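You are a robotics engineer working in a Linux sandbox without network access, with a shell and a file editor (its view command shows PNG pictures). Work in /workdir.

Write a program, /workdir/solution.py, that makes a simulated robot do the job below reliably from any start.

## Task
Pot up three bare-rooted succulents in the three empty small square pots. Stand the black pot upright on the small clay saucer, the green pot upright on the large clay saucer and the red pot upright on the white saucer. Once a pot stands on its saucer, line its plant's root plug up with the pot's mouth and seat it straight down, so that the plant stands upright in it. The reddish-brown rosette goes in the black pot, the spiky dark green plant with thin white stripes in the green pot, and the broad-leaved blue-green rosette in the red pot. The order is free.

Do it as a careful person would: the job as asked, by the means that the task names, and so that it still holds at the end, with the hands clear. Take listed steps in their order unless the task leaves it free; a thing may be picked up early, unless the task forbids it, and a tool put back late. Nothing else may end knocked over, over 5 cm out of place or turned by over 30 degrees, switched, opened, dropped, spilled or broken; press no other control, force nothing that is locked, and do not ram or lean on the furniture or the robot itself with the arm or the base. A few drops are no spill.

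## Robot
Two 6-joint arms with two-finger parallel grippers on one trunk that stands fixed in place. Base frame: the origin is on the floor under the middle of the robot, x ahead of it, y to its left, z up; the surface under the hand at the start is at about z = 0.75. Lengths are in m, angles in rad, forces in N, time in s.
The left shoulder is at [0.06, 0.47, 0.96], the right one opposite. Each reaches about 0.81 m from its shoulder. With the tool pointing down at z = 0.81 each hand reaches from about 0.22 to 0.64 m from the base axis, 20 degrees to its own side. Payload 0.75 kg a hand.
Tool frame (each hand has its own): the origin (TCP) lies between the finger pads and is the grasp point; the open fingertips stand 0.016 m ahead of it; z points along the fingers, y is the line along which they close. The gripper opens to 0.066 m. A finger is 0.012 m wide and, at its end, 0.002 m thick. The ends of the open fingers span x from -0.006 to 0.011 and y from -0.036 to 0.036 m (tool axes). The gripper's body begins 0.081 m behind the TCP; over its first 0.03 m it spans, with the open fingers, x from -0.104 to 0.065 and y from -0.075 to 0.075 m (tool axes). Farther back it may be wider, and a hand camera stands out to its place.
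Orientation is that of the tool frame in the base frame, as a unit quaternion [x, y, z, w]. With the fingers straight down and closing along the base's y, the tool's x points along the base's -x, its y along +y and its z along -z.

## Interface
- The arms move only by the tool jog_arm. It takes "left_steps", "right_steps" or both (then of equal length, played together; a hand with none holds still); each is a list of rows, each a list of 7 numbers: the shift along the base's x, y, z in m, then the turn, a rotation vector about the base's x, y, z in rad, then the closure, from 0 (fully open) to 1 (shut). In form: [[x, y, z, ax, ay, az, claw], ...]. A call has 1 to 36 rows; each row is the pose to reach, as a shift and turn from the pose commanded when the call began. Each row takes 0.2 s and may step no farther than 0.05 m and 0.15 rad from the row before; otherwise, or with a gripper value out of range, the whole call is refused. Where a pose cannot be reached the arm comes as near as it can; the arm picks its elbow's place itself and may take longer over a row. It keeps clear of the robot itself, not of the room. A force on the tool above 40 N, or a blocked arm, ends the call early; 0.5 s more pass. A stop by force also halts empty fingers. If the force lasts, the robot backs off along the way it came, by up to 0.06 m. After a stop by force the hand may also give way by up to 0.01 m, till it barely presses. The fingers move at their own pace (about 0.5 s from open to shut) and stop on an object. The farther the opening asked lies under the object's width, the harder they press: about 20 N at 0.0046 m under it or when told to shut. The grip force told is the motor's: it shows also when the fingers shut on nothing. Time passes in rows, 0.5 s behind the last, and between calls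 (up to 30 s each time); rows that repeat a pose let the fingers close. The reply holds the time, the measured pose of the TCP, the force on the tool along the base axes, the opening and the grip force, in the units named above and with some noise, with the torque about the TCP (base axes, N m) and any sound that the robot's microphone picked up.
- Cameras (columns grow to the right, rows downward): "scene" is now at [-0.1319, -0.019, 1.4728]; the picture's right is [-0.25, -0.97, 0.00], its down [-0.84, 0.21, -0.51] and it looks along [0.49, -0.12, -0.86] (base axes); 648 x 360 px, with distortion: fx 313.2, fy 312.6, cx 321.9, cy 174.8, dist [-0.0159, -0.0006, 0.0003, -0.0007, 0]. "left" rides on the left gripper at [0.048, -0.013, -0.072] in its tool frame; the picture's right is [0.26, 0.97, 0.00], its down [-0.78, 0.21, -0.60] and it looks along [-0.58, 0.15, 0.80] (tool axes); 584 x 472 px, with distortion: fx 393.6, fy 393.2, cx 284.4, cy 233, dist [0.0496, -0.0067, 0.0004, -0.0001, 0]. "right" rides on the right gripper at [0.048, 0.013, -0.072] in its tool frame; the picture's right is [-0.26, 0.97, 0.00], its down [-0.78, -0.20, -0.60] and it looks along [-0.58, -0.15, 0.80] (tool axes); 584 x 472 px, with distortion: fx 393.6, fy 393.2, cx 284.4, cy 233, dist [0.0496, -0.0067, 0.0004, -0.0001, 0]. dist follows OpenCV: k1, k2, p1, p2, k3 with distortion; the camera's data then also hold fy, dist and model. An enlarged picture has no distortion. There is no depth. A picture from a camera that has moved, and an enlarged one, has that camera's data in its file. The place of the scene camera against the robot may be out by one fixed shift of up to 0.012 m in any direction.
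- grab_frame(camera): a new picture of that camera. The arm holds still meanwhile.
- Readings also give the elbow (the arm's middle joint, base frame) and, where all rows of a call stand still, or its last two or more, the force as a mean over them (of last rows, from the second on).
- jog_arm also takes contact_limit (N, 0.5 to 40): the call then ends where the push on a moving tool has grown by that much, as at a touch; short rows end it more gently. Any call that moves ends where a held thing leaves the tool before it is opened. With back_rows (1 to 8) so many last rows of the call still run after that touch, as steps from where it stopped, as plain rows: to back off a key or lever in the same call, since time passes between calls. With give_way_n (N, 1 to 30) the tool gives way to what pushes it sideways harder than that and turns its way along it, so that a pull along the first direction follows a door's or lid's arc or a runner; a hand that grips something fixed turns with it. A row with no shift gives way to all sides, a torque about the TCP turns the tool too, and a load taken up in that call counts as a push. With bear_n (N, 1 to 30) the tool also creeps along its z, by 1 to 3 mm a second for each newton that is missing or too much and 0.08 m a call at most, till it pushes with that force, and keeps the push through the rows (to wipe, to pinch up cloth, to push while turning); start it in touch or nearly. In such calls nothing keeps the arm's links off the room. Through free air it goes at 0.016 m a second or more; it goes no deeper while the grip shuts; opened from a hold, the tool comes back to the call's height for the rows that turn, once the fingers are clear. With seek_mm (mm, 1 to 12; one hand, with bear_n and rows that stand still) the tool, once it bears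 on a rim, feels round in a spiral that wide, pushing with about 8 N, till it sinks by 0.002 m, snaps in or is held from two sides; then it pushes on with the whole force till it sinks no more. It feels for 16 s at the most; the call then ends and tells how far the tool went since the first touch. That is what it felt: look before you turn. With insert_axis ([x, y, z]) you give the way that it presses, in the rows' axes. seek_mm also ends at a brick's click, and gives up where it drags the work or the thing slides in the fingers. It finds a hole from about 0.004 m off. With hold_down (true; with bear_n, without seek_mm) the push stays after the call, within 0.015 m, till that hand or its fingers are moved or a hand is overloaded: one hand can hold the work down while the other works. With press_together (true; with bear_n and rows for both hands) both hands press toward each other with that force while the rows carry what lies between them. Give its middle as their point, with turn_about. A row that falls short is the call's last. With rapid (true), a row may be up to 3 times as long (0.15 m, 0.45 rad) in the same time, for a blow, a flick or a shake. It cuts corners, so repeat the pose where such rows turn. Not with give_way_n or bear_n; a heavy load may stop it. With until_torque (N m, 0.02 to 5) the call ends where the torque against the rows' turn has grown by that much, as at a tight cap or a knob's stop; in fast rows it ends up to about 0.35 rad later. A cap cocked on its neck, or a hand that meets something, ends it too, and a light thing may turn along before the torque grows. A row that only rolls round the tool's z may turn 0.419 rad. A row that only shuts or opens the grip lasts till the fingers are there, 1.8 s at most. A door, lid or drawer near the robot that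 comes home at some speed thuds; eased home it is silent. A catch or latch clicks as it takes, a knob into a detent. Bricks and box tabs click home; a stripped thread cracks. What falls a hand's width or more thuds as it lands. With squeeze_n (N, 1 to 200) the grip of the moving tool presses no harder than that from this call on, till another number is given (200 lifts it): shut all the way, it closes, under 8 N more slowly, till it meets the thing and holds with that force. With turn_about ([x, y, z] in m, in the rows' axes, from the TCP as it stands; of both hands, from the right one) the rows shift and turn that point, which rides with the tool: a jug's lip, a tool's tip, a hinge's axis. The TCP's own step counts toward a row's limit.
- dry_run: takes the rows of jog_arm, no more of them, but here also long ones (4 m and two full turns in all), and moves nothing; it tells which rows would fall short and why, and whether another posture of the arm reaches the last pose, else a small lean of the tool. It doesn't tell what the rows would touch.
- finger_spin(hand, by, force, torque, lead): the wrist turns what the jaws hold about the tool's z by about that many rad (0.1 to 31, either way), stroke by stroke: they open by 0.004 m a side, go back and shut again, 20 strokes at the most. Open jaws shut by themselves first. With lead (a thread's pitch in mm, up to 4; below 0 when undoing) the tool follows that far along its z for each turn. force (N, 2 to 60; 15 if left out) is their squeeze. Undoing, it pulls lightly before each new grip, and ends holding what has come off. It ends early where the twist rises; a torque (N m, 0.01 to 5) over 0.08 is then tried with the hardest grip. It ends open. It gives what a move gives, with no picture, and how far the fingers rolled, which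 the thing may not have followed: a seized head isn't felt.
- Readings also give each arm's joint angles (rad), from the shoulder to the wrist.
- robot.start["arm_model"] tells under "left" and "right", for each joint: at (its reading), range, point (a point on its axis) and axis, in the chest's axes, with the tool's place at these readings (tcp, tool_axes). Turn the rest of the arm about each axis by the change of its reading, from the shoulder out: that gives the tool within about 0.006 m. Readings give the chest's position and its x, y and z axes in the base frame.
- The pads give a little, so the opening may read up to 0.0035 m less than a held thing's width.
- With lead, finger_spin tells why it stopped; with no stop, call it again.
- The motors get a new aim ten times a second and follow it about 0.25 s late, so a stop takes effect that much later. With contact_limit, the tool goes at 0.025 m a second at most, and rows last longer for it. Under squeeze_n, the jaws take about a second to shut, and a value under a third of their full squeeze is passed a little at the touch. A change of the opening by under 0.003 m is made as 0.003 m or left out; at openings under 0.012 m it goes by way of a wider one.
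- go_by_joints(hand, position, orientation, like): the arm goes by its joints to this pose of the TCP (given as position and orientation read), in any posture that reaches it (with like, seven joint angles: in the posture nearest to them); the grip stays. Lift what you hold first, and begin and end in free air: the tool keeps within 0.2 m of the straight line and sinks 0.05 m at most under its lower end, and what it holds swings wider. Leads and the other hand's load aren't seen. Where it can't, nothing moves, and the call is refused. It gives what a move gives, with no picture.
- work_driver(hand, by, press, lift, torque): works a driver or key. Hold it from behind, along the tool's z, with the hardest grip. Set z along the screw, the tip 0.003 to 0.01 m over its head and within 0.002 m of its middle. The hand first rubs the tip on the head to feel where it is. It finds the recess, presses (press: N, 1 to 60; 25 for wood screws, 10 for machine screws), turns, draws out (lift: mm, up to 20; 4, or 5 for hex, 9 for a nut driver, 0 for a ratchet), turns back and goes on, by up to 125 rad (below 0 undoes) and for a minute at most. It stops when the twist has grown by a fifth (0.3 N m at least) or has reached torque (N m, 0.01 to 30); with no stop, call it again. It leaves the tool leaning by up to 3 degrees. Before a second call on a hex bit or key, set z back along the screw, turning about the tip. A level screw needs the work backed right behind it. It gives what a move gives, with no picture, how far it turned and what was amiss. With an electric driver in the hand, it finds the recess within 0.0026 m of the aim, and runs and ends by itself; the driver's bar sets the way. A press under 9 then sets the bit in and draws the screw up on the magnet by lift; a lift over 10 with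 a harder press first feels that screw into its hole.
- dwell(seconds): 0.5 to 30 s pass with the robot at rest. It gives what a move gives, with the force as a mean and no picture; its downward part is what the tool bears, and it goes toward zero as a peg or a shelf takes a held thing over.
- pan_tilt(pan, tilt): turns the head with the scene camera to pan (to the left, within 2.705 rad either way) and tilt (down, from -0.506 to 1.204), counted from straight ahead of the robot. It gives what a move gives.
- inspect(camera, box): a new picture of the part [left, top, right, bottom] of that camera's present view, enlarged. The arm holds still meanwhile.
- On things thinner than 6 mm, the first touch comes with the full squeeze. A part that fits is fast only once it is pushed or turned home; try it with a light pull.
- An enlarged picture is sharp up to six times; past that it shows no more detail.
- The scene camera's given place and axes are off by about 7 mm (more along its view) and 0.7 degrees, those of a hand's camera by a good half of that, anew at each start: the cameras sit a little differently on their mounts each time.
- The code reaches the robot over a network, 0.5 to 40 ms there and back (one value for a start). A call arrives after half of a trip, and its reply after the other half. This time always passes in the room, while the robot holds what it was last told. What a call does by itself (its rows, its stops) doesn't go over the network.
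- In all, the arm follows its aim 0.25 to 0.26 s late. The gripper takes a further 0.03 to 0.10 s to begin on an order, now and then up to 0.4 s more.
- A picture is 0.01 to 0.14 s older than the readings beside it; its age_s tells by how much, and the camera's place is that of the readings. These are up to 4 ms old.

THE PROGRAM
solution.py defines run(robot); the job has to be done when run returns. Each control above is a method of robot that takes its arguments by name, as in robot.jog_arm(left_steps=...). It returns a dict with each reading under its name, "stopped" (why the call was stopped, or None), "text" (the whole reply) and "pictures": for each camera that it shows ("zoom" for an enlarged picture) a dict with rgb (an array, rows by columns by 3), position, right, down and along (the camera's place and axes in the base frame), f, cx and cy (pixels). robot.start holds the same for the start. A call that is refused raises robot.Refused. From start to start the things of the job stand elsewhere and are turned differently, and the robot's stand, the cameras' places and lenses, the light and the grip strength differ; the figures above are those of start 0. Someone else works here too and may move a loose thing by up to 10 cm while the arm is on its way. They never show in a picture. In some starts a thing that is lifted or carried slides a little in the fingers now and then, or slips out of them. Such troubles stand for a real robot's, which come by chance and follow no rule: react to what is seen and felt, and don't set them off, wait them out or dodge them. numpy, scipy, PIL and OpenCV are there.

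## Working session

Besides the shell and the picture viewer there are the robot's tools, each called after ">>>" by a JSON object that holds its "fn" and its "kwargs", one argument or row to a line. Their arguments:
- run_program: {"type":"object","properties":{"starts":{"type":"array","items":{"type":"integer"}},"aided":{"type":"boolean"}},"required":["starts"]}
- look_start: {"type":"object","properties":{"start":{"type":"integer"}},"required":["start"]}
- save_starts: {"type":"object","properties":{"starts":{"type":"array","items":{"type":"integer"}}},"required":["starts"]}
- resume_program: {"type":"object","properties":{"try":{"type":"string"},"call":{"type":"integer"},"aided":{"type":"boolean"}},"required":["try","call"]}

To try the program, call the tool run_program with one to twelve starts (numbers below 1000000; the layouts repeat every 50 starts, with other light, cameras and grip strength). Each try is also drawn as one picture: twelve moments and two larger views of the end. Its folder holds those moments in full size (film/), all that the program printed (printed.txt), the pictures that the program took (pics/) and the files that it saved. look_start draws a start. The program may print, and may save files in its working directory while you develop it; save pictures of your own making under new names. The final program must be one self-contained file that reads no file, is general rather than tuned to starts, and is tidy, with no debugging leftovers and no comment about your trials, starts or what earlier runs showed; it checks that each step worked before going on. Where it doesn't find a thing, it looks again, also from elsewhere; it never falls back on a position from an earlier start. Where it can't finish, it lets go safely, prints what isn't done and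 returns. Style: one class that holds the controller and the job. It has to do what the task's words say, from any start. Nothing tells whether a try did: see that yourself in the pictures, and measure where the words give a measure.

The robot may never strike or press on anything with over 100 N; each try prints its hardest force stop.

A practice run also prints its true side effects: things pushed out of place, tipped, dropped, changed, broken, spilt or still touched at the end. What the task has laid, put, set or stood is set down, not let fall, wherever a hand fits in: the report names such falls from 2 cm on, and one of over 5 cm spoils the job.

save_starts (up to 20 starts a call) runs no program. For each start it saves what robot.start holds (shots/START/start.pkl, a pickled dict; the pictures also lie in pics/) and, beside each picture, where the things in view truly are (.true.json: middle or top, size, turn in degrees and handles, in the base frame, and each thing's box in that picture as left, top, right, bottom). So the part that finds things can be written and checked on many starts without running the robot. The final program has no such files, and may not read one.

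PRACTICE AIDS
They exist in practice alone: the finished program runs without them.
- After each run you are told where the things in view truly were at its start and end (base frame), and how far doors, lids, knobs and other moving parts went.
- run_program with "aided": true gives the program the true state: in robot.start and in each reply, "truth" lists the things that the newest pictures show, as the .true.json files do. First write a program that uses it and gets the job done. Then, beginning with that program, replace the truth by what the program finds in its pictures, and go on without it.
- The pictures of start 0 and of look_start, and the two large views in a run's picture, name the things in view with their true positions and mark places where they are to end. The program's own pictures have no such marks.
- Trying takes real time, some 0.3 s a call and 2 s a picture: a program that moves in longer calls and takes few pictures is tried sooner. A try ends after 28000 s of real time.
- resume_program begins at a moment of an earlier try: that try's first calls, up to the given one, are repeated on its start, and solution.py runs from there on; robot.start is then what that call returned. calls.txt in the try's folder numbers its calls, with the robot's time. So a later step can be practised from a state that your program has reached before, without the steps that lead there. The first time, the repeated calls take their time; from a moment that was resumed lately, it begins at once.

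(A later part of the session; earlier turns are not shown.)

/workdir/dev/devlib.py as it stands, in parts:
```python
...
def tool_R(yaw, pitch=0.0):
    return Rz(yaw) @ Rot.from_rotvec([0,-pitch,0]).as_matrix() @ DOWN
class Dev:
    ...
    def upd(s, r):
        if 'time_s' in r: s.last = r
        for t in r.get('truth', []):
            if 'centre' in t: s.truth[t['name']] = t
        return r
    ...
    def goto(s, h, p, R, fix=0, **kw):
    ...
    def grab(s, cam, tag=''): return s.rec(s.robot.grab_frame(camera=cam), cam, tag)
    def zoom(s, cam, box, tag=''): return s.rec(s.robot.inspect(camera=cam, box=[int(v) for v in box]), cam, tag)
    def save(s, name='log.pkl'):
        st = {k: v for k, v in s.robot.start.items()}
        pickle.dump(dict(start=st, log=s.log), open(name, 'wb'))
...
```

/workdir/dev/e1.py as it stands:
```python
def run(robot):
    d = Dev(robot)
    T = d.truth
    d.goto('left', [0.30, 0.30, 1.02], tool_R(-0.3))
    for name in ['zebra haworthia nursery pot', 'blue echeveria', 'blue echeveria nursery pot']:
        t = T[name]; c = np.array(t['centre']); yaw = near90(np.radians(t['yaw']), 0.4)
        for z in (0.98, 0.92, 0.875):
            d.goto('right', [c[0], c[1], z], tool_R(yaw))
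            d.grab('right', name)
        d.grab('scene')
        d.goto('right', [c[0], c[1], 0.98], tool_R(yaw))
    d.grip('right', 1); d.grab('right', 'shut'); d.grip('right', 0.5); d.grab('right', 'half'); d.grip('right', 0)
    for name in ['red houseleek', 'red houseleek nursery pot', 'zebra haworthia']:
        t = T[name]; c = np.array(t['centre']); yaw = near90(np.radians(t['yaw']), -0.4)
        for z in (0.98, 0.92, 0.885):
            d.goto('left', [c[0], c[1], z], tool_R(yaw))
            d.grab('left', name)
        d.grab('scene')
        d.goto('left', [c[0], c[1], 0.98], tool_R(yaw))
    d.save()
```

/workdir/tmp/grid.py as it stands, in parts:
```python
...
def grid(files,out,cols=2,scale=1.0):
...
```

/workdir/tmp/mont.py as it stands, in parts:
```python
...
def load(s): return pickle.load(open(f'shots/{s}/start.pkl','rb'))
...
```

View /workdir/tmp/g.png

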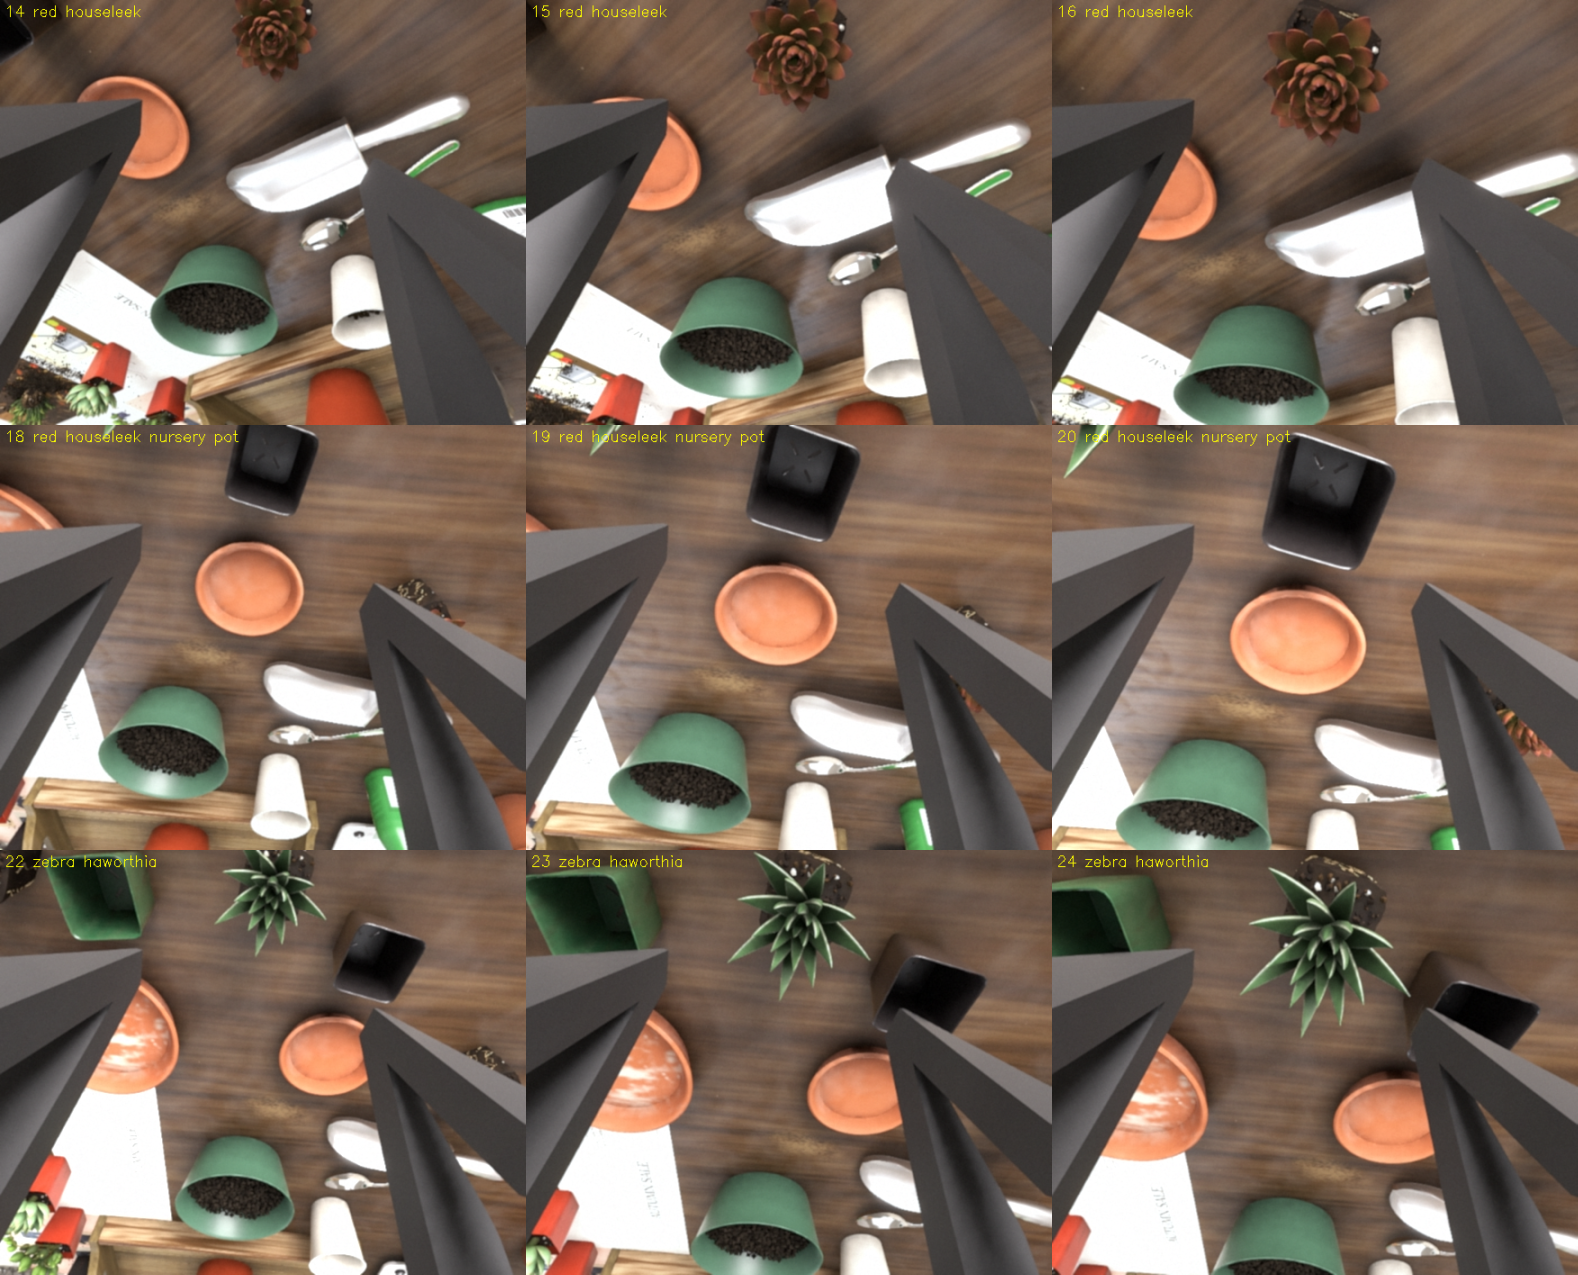

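View /workdir/runs/005_start0/film.png

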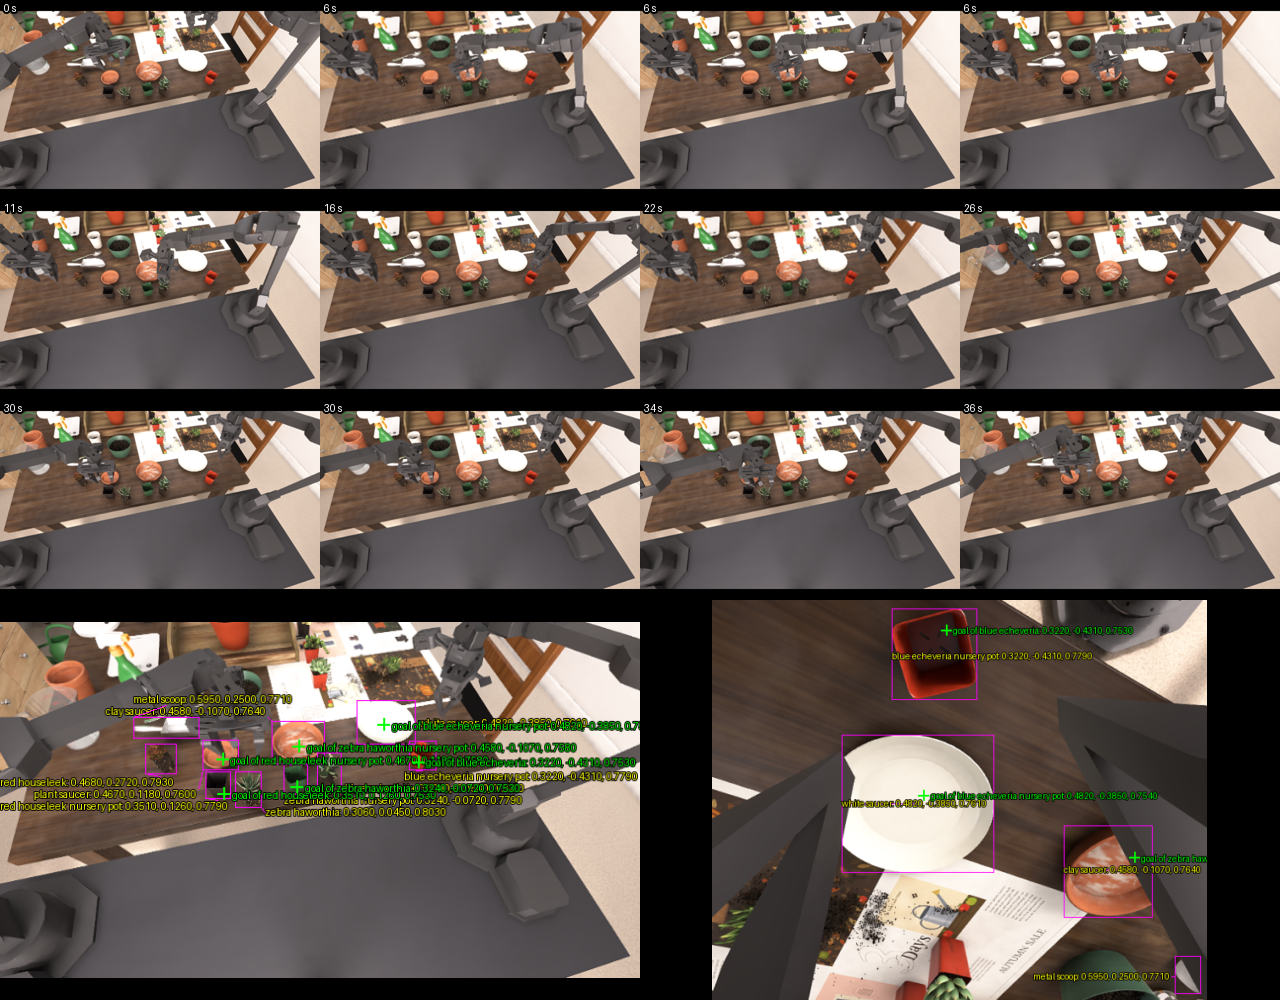

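```bash
cd /workdir; cat > dev/vis.py <<'E'
import numpy as np, cv2, pickle
from scipy.spatial.transform import Rotation as Rot
from scipy import ndimage
def rv(w): return Rot.from_rotvec(w).as_matrix()
def Rz(a):
    c,s=np.cos(a),np.sin(a); return np.array([[c,-s,0],[s,c,0],[0,0,1.]])
class Cam:
    def __init__(s,pic):
        s.rgb=pic['rgb']; s.p=np.array(pic['position'],float)
        R=np.column_stack([pic['right'],pic['down'],pic['along']]); u,_,v=np.linalg.svd(R); s.R=u@v
        s.f=np.array([pic['f'],pic.get('fy',pic['f'])]); s.c=np.array([pic['cx'],pic['cy']]); s.dist=np.array(pic.get('dist',np.zeros(5)),float)
        s.h,s.w=s.rgb.shape[:2]
    def moved(s,x):
        import copy; c=copy.copy(s); c.p=s.p+x[:3]; c.R=rv(x[3:6])@s.R; return c
    def proj(s,P):
        q=(np.asarray(P)-s.p)@s.R; z=np.maximum(q[...,2],1e-3); x=q[...,0]/z; y=q[...,1]/z
        k1,k2,p1,p2,_=s.dist; r2=np.minimum(x*x+y*y,2.0); g=1+k1*r2+k2*r2*r2
        return np.stack([x*g+2*p1*x*y+p2*(r2+2*x*x),y*g+p1*(r2+2*y*y)+2*p2*x*y],-1)*s.f+s.c
    def ray(s,uv):
        uv=np.asarray(uv,float).reshape(-1,1,2); K=np.array([[s.f[0],0,s.c[0]],[0,s.f[1],s.c[1]],[0,0,1]])
        n=cv2.undistortPoints(uv,K,s.dist).reshape(-1,2); return np.c_[n,np.ones(len(n))]@s.R.T
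    def onz(s,uv,z):
        d=s.ray(uv); return s.p+d*((z-s.p[2])/d[:,2])[:,None]
def rsq(a,r,z,n=8,m=3):
    pts=[];tan=[]
    for k in range(4):
        R=Rz(k*np.pi/2)
        for t in (np.arange(n)+.5)/n*2-1: pts.append(R@[a,t*(a-r),z]); tan.append(R@[0,1,0])
        for t in (np.arange(m)+.5)/m*np.pi/2: pts.append(R@[a-r+r*np.cos(t),a-r+r*np.sin(t),z]); tan.append(R@[-np.sin(t),np.cos(t),0])
    return np.array(pts),np.array(tan)
def circ(r,z,n=72):
    t=np.arange(n)*2*np.pi/n; return np.c_[r*np.cos(t),r*np.sin(t),0*t+z],np.c_[-np.sin(t),np.cos(t),0*t]
def sample(img,uv):
    sh=uv.shape[:-1]; u=uv.reshape(-1,2).astype(np.float32); n=len(u); k=-(-n//1024); u=np.vstack([u,np.zeros((k*1024-n,2),np.float32)]).reshape(k,1024,2)
    o=cv2.remap(img,u[...,0],u[...,1],cv2.INTER_LINEAR,borderMode=cv2.BORDER_REPLICATE)
    return o.reshape(k*1024,*img.shape[2:])[:n].reshape(*sh,*img.shape[2:])
def draw(img,cam,P,col=(0,255,255),sc=1):
    for u in cam.proj(P):
        if np.all(np.abs(u)<3000): cv2.circle(img,tuple(np.round(((u+.5)*sc-.5)*16).astype(int)),14,col,-1,cv2.LINE_AA,4)
E
cat > tmp/t1.py <<'E'
import sys; sys.path[:0]=['dev','tmp']
from vis import *; from grid import grid
L=pickle.load(open('runs/005_start0/log.pkl','rb'))['log']
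S={'plant saucer':(0.05,0.02),'clay saucer':(0.075,0.028),'white saucer':(0.0888,0.022)}
ims=[]
for i in [0,2,6,10,18,20]:
    e=L[i]; cam=Cam(e['pic']); im=np.ascontiguousarray(cam.rgb[...,::-1])
    for n,t in e['truth'].items():
        c=np.array([*t['centre'][:2],0.75])
        if n in S: draw(im,cam,circ(*S[n])[0]+c)
        elif 'nursery' in n:
            for a,z in((0.0255,0.058),(0.0195,0)): draw(im,cam,rsq(a,0.005,z)[0]@Rz(np.radians(t['yaw'])).T+c)
    ims.append(im)
grid(ims,'tmp/g.png',3,0.9)
E
python3 tmp/t1.py
```

```text
(no output)
```

View /workdir/tmp/g.png

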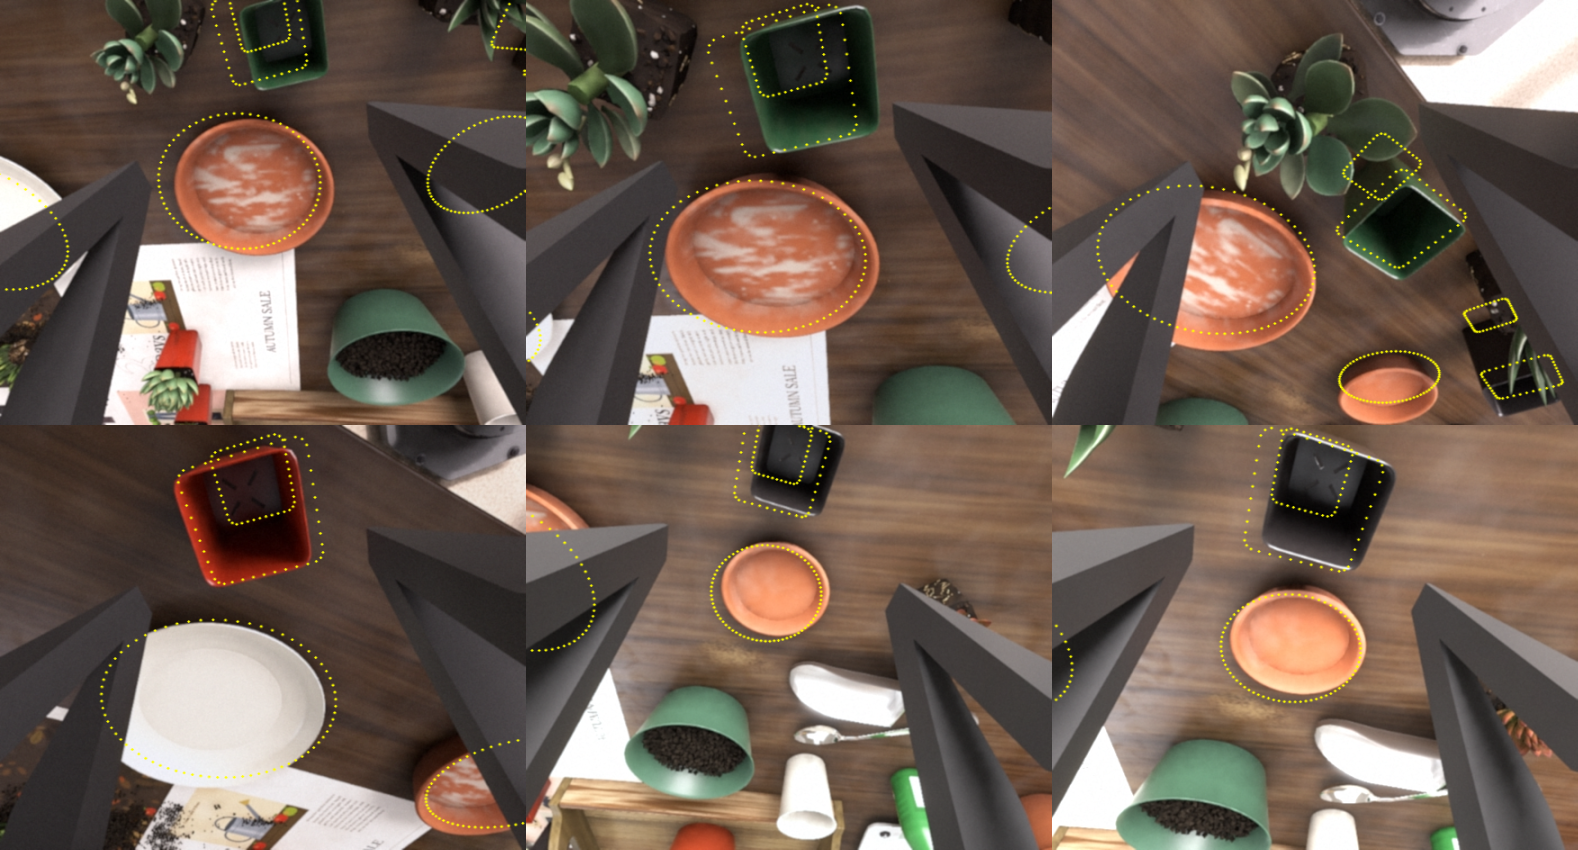

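```bash
cd /workdir; cat >> dev/vis.py <<'E'

TINT={'red':(1,-.5,-.5),'green':(-1,1,0),'black':(-1,0,.3),'clay':(1,0,-.3),'white':(.2,.3,.5),'plug':(-.6,-.3,-.1)}
def logimg(rgb,s=0.8): return np.log(cv2.GaussianBlur(rgb.astype(np.float32),(0,0),s)+12)
class Shape:
    def __init__(s,rings,tint,rim=False):
        s.rings=rings; s.V=np.vstack(rings); s.tint=tint; s.rim=rim
def ring_sq(a,r,z,m=4):
    t=np.linspace(0,np.pi/2,m); q=np.c_[a-r+r*np.cos(t),a-r+r*np.sin(t),0*t+z]
    return np.vstack([q@Rz(k*np.pi/2).T for k in range(4)])
def outline(cam,V,step=4.0):
    """points on the silhouette of the convex body V: weights into V and inward normals"""
    u=cam.proj(V); idx=cv2.convexHull(u.astype(np.float32),returnPoints=False).ravel()
    a,b=idx,np.roll(idx,-1); L=np.linalg.norm(u[b]-u[a],axis=1); cum=np.r_[0,np.cumsum(L)]
    n=int(np.clip(cum[-1]/step,24,160)); s=(np.arange(n)+.5)/n*cum[-1]; k=np.searchsorted(cum,s)-1; t=(s-cum[k])/L[k]
    d=(u[b]-u[a])[k]/L[k,None]; nrm=np.c_[-d[:,1],d[:,0]]
    if np.mean(np.sum(nrm*(u.mean(0)-u[a[k]]),1))<0: nrm=-nrm
    return a[k],b[k],t,nrm
def finger_mask(cam,hand,width=0.066):
    m=np.zeros((cam.h,cam.w),np.uint8)
    if hand=='right': polys=[[(0,265),(150,172),(175,205),(125,472),(0,472)],[(403,106),(584,112),(584,472),(403,150)]]
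    else: polys=[[(0,116),(162,104),(162,150),(0,450)],[(412,170),(584,275),(584,472),(445,472),(392,205)]]
    for p in polys: cv2.fillPoly(m,[np.array(p,np.int32)],1)
    return cv2.dilate(m,np.ones((15,15),np.uint8))
def edge_search(phi,u,nrm,rng,mask=None):
    s=np.arange(-rng,rng+.01,.5); P=u[:,None]+s[None,:,None]*nrm[:,None]; tg=np.c_[nrm[:,1],-nrm[:,0]][:,None]
    g=sum(sample(phi,P+nrm[:,None]+k*tg)-sample(phi,P-nrm[:,None]+k*tg) for k in(-1,0,1))/3
    j=np.argmax(g*np.exp(-.5*(s/rng)**2),1); j=np.clip(j,1,len(s)-2); i=np.arange(len(u))
    a,b,c=g[i,j-1],g[i,j],g[i,j+1]; den=a-2*b+c; off=np.where(den<-1e-6,.5*(a-c)/np.where(den<-1e-6,den,-1),0).clip(-1,1)
    return s[j]+.5*off,b
E
cat > dev/truthfit.py <<'E'
from vis import *
POT=dict(a=0.0255,r=0.005,b=0.0195,rb=0.004)
def shapes(P=POT):
    pot=[ring_sq(P['b'],P['rb'],0),ring_sq(P['a'],P['r'],0.058)]
    return {'plant saucer':Shape([circ(.040,0)[0],circ(.05,.0185)[0],circ(.0495,.02)[0]],'clay'),'clay saucer':Shape([circ(.06,0)[0],circ(.075,.026)[0],circ(.074,.028)[0]],'clay'),
    'white saucer':Shape([circ(.055,0)[0],circ(.0888,.021)[0]],'white'),
    'red houseleek nursery pot':Shape(pot,'black'),'zebra haworthia nursery pot':Shape(pot,'green'),'blue echeveria nursery pot':Shape(pot,'red')}
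def fit_cam(cam,objs,mask=None,prior=(0.015,0.08),search=40,rngs=(8,5,3,3,2),x0=None):
    lg=logimg(cam.rgb); phi={k:lg@np.array(v,np.float32) for k,v in TINT.items()}
    if mask is None: mask=np.zeros((cam.h,cam.w),np.uint8)
    mask=mask.copy(); mask[:3]=mask[-3:]=1; mask[:,:3]=mask[:,-3:]=1
    def pts(c):
        out=[]
        for V,tint in objs:
            if np.min((V-c.p)@c.R[:,2])<0.03: continue
            u=c.proj(V)
            if u[:,0].max()<0 or u[:,1].max()<0 or u[:,0].min()>c.w or u[:,1].min()>c.h: continue
            a,b,t,n=outline(c,V); out.append((V[a]*(1-t[:,None])+V[b]*t[:,None],n,tint))
        return out
    x=np.zeros(6) if x0 is None else x0.copy()
    if search:
        c=cam.moved(x); sh=np.stack(np.meshgrid(*[np.arange(-search,search+1,2.)]*2),-1).reshape(-1,2); sc=np.zeros(len(sh))
        for P,n,tint in pts(c):
            u=c.proj(P)[None]+sh[:,None]; ph=cv2.GaussianBlur(phi[tint],(0,0),2)
            sc+=(np.clip(sample(ph,u+4*n)-sample(ph,u-4*n),-.1,.5)*(sample(mask,u)==0)).sum(1)
        d=sh[np.argmax(sc)]; x[3:]+=c.R@np.array([d[1]/c.f[1],-d[0]/c.f[0],0])
    W=np.diag(1/np.repeat(prior,3)**2)
    for rng in rngs:
        c=cam.moved(x); PP=[];NN=[];UU=[];GG=[]
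        for P,n,tint in pts(c):
            u=c.proj(P); ok=sample(mask,u)==0
            if ok.sum()<4: continue
            d,g=edge_search(phi[tint],u[ok],n[ok],rng); k=g>0.08
            PP.append(P[ok][k]);NN.append(n[ok][k]);UU.append((u[ok]+d[:,None]*n[ok])[k]);GG.append(g[k])
        if not PP: return x,None,0,0
        P,n,U,g=map(np.concatenate,(PP,NN,UU,GG))
        for it in range(4):
            f=lambda x:np.sum((cam.moved(x).proj(P)-U)*n,1)
            r=f(x); J=np.column_stack([(f(x+1e-5*e)-r)/1e-5 for e in np.eye(6)])
            w=np.minimum(g/.3,1)/(1+(r/(rng/4))**2)**2*0.3
            H=J.T@(J*w[:,None])+W; x=x-np.linalg.solve(H,J.T@(w*r)+W@x)
    return x,np.linalg.inv(H),int(np.sum(np.abs(r)<1)),len(r)
def objs_of(truth,SH=None):
    SH=SH or shapes()
    return [(SH[n].V@Rz(np.radians(t['yaw'])).T+[*t['centre'][:2],t['foot_top_z'][0]],SH[n].tint) for n,t in truth.items() if n in SH and t['tilt']<3]
E
cat > tmp/t2.py <<'E'
import sys; sys.path[:0]=['dev','tmp']
from truthfit import *; from grid import grid
np.set_printoptions(precision=1,suppress=True,linewidth=200)
L=pickle.load(open(sys.argv[1]+'/log.pkl','rb'))['log']
ims=[]
for i,e in enumerate(L):
    if e['cam']=='scene' or e['claw'][e['cam']]>0: continue
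    cam=Cam(e['pic']); im=np.ascontiguousarray(cam.rgb[...,::-1]); O=objs_of(e['truth'])
    m=finger_mask(cam,e['cam']); x,C,ni,n=fit_cam(cam,O,m); c=cam.moved(x)
    if C is None: continue
    p=np.array(e['read'][e['cam']+'_position']); pt=c.p+rv(x[3:])@(p-cam.p)
    print(i,e['cam'],'tcp',(pt-p)*1e3,'rot',np.degrees(x[3:]),'sd',np.sqrt(np.diag(C))*[1e3,1e3,1e3,57,57,57],ni,n,np.round(e['read'][e['cam']+'_joint angles'],2).tolist())
    for V,t in O:
        if np.min((V-c.p)@c.R[:,2])>0.03: a,b,t,_=outline(c,V); draw(im,c,V[a]*(1-t[:,None])+V[b]*t[:,None])
    im[m>0]//=2
    ims.append(im)
grid([ims[i] for i in eval(sys.argv[2])],'tmp/g.png',3,0.9)
E
python3 tmp/t2.py runs/005_start0 "[0,2,5,8,11,14]"
```

```text
0 right tcp [-0.2 -4.2 -0.4] rot [-3.4  1.8  1.7] sd [1.6 1.1 1.8 0.2 0.4 0.1] 197 219 [0.98, 0.42, 0.0, 1.24, -0.01, 1.48, 0.84]
1 right tcp [ 3.1 -5.2  1.7] rot [-3.4  2.7  1.5] sd [1.1 1.3 1.3 0.4 0.3 0.2] 175 229 [0.99, 0.46, 0.0, 1.37, -0.01, 1.31, 0.85]
2 right tcp [ 2.6 -6.2  2. ] rot [-3.2  2.6  1.4] sd [0.5 0.9 0.8 0.3 0.2 0.2] 192 272 [0.99, 0.51, 0.0, 1.45, -0.01, 1.18, 0.85]
4 right tcp [ 4.8 -5.7  4.1] rot [-1.6  3.9  1.2] sd [1.3 1.  1.8 0.2 0.2 0.1] 210 257 [0.9, 0.18, 0.0, 1.63, 0.01, 1.35, -0.15]
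5 right tcp [ 3.  -6.4  4.6] rot [-1.7  3.6  1.1] sd [1.  0.7 1.5 0.2 0.2 0.1] 206 263 [0.9, 0.2, 0.0, 1.76, 0.01, 1.17, -0.16]
6 right tcp [ 1.9 -6.4  3.1] rot [-1.6  3.2  0.9] sd [0.9 0.6 1.2 0.2 0.2 0.1] 188 259 [0.9, 0.27, 0.0, 1.82, 0.01, 1.04, -0.16]
8 right tcp [-2.3  2.7  0.2] rot [0.8 2.7 1.4] sd [1.4 0.8 1.9 0.2 0.4 0.2] 128 211 [0.14, -0.26, 0.0, 2.11, 0.01, 1.3, -0.57]
9 right tcp [-1.4  1.6  0.5] rot [0.8 2.6 1.3] sd [0.6 0.5 0.8 0.1 0.2 0.1] 146 231 [0.13, -0.21, 0.0, 2.25, 0.02, 1.09, -0.57]
10 right tcp [-4.5  3.4  2.5] rot [-0.9  0.3  1. ] sd [0.9 0.6 0.6 0.2 0.3 0.1] 182 236 [0.13, -0.12, 0.0, 2.34, 0.02, 0.92, -0.58]
14 left tcp [ 4.5 -4.5  2.6] rot [-2.  -0.5  1. ] sd [9.  6.4 5.  1.3 1.3 1. ] 69 87 [0.44, 0.34, 0.0, 1.36, 0.02, 1.45, -0.52]
15 left tcp [ 2.4 -3.4  4.4] rot [-2.1 -0.8  1.1] sd [11.   5.4  4.5  1.3  1.6  1.4] 52 53 [0.44, 0.38, 0.0, 1.48, 0.02, 1.28, -0.52]
16 left tcp [ 2.7 -3.3  5.4] rot [-1.8 -1.8 -0.1] sd [11.7  5.3 13.7  1.8  2.8  3.4] 35 38 [0.44, 0.42, 0.0, 1.55, 0.02, 1.18, -0.52]
18 left tcp [ 0.7 -0.8  6.9] rot [-3.   0.1  2.1] sd [1.6 1.4 2.3 0.3 0.4 0.2] 153 167 [0.86, 0.33, 0.0, 1.4, 0.01, 1.42, 0.65]
19 left tcp [-1.6 -6.7  7.2] rot [-1.  -0.4  1.8] sd [1.1 3.2 1.3 1.  0.3 0.3] 140 172 [0.87, 0.36, 0.0, 1.52, 0.01, 1.25, 0.65]
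20 left tcp [-0.7 -3.7  2.8] rot [-1.9 -1.1  1.4] sd [0.6 1.7 2.1 0.6 0.4 0.4] 127 191 [0.87, 0.4, 0.0, 1.58, 0.01, 1.15, 0.65]
22 left tcp [-1.2 -2.9  4.4] rot [-2.  -0.1  1.2] sd [1.2 4.1 0.8 0.7 0.3 0.2] 145 217 [1.04, 0.47, 0.0, 1.15, 0.0, 1.51, 0.83]
23 left tcp [-3.6 -2.7  4.2] rot [-2.4 -0.6  1.5] sd [1.2 2.5 0.6 0.4 0.2 0.2] 151 207 [1.04, 0.5, 0.0, 1.3, 0.0, 1.34, 0.83]
24 left tcp [-3.3 -3.8  5.5] rot [-2.2 -0.4  1.7] sd [0.9 2.1 0.6 0.4 0.2 0.2] 151 189 [1.04, 0.53, 0.0, 1.36, 0.0, 1.24, 0.83]
```

View /workdir/tmp/g.png

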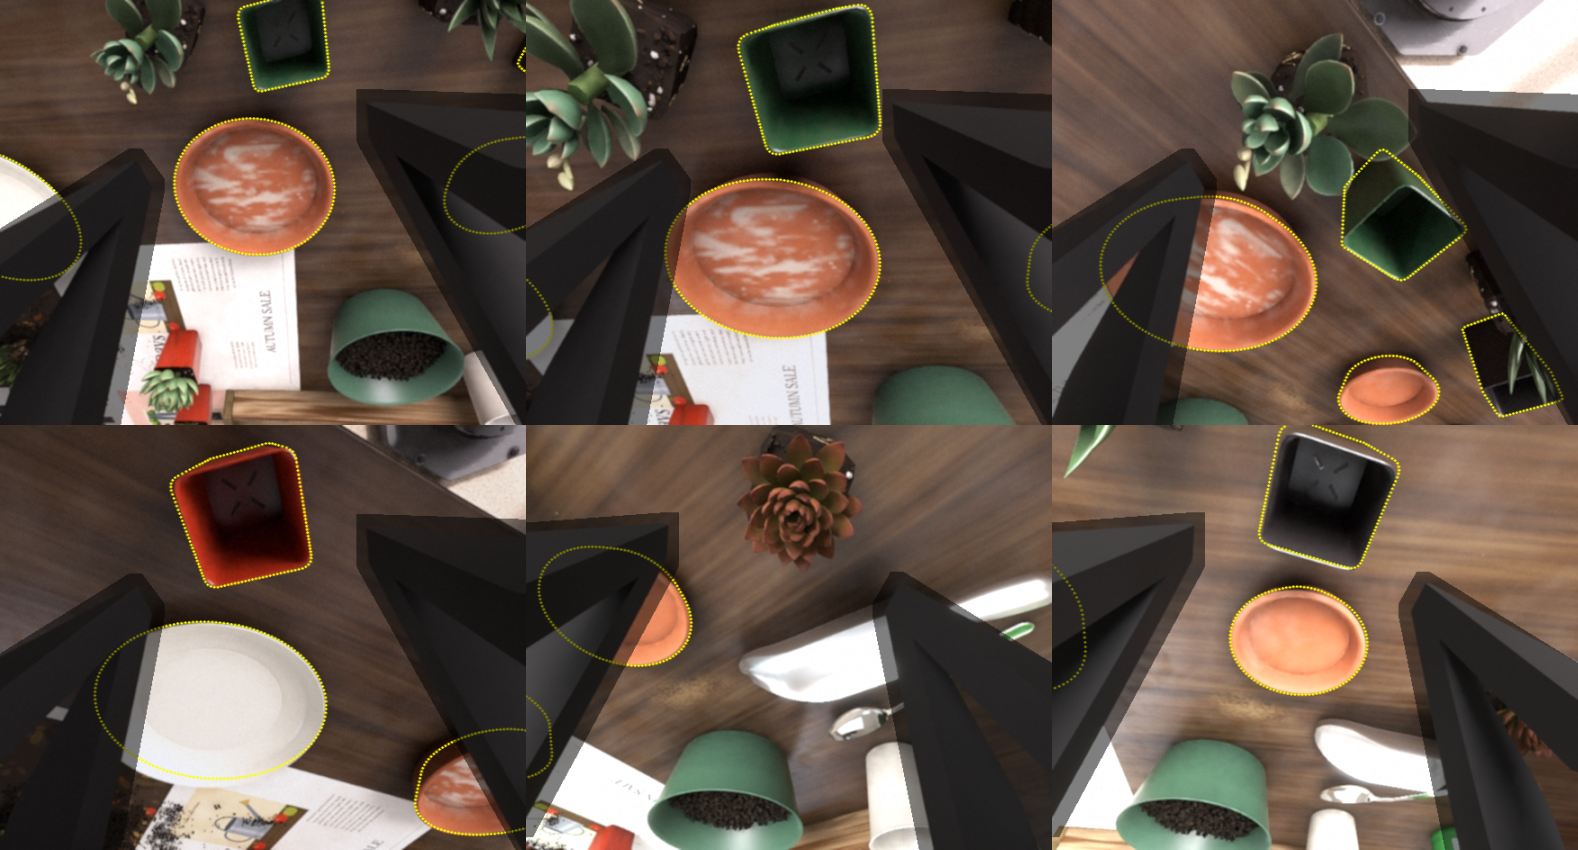

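```bash
cd /workdir; cat > dev/e2.py <<'E'
def run(robot):
    d = Dev(robot)
    rng = np.random.default_rng(int(robot.start['left_position'][0]*1e4))
    d.goto('left', [0.33, 0.44, 1.03], tool_R(-0.1))
    d.goto('right', [0.33, -0.44, 1.03], tool_R(0.1))
    d.upd(robot.pan_tilt(pan=0.0, tilt=0.93))
    cam = d.grab('scene', 'full')
    for x0 in (110, 320):
        d.zoom('scene', [x0, 110, x0+216, 230], 'tile')
    T = dict(d.truth)
    for n, t in T.items():
        if n.startswith(('red house', 'zebra', 'blue ech')):
            c = proj(cam, t['centre'])
            d.zoom('scene', [c[0]-54, c[1]-30, c[0]+54, c[1]+30], n)
    for h, names, sg in (('right', ['zebra haworthia nursery pot', 'blue echeveria', 'blue echeveria', 'blue echeveria nursery pot', 'white saucer', 'clay saucer'], 1),
                         ('left', ['zebra haworthia', 'zebra haworthia', 'red houseleek nursery pot', 'red houseleek', 'red houseleek', 'plant saucer'], -1)):
        for n in names:
            c = np.array(T[n]['centre']); sh = np.array([0.06, -0.47*sg])
            az = np.arctan2(c[1]-sh[1], c[0]-sh[0])
            yaw = az*0.6 + rng.uniform(-0.8, 0.8)
            back = rng.uniform(0.02, 0.09) if 'saucer' not in n else rng.uniform(0, 0.05)
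            d.goto(h, [c[0]-back*np.cos(yaw), c[1]-back*np.sin(yaw), rng.uniform(0.90, 0.95)], tool_R(yaw), hold=1)
            d.grab(h, n)
        d.goto(h, [0.33, -0.44*sg, 1.03], tool_R(0.1*sg))
    d.save()
E
cat dev/devlib.py dev/e2.py | sed 's/^        print(h, .goto.*/        pass/' > solution.py
```

```text
(no output)
```

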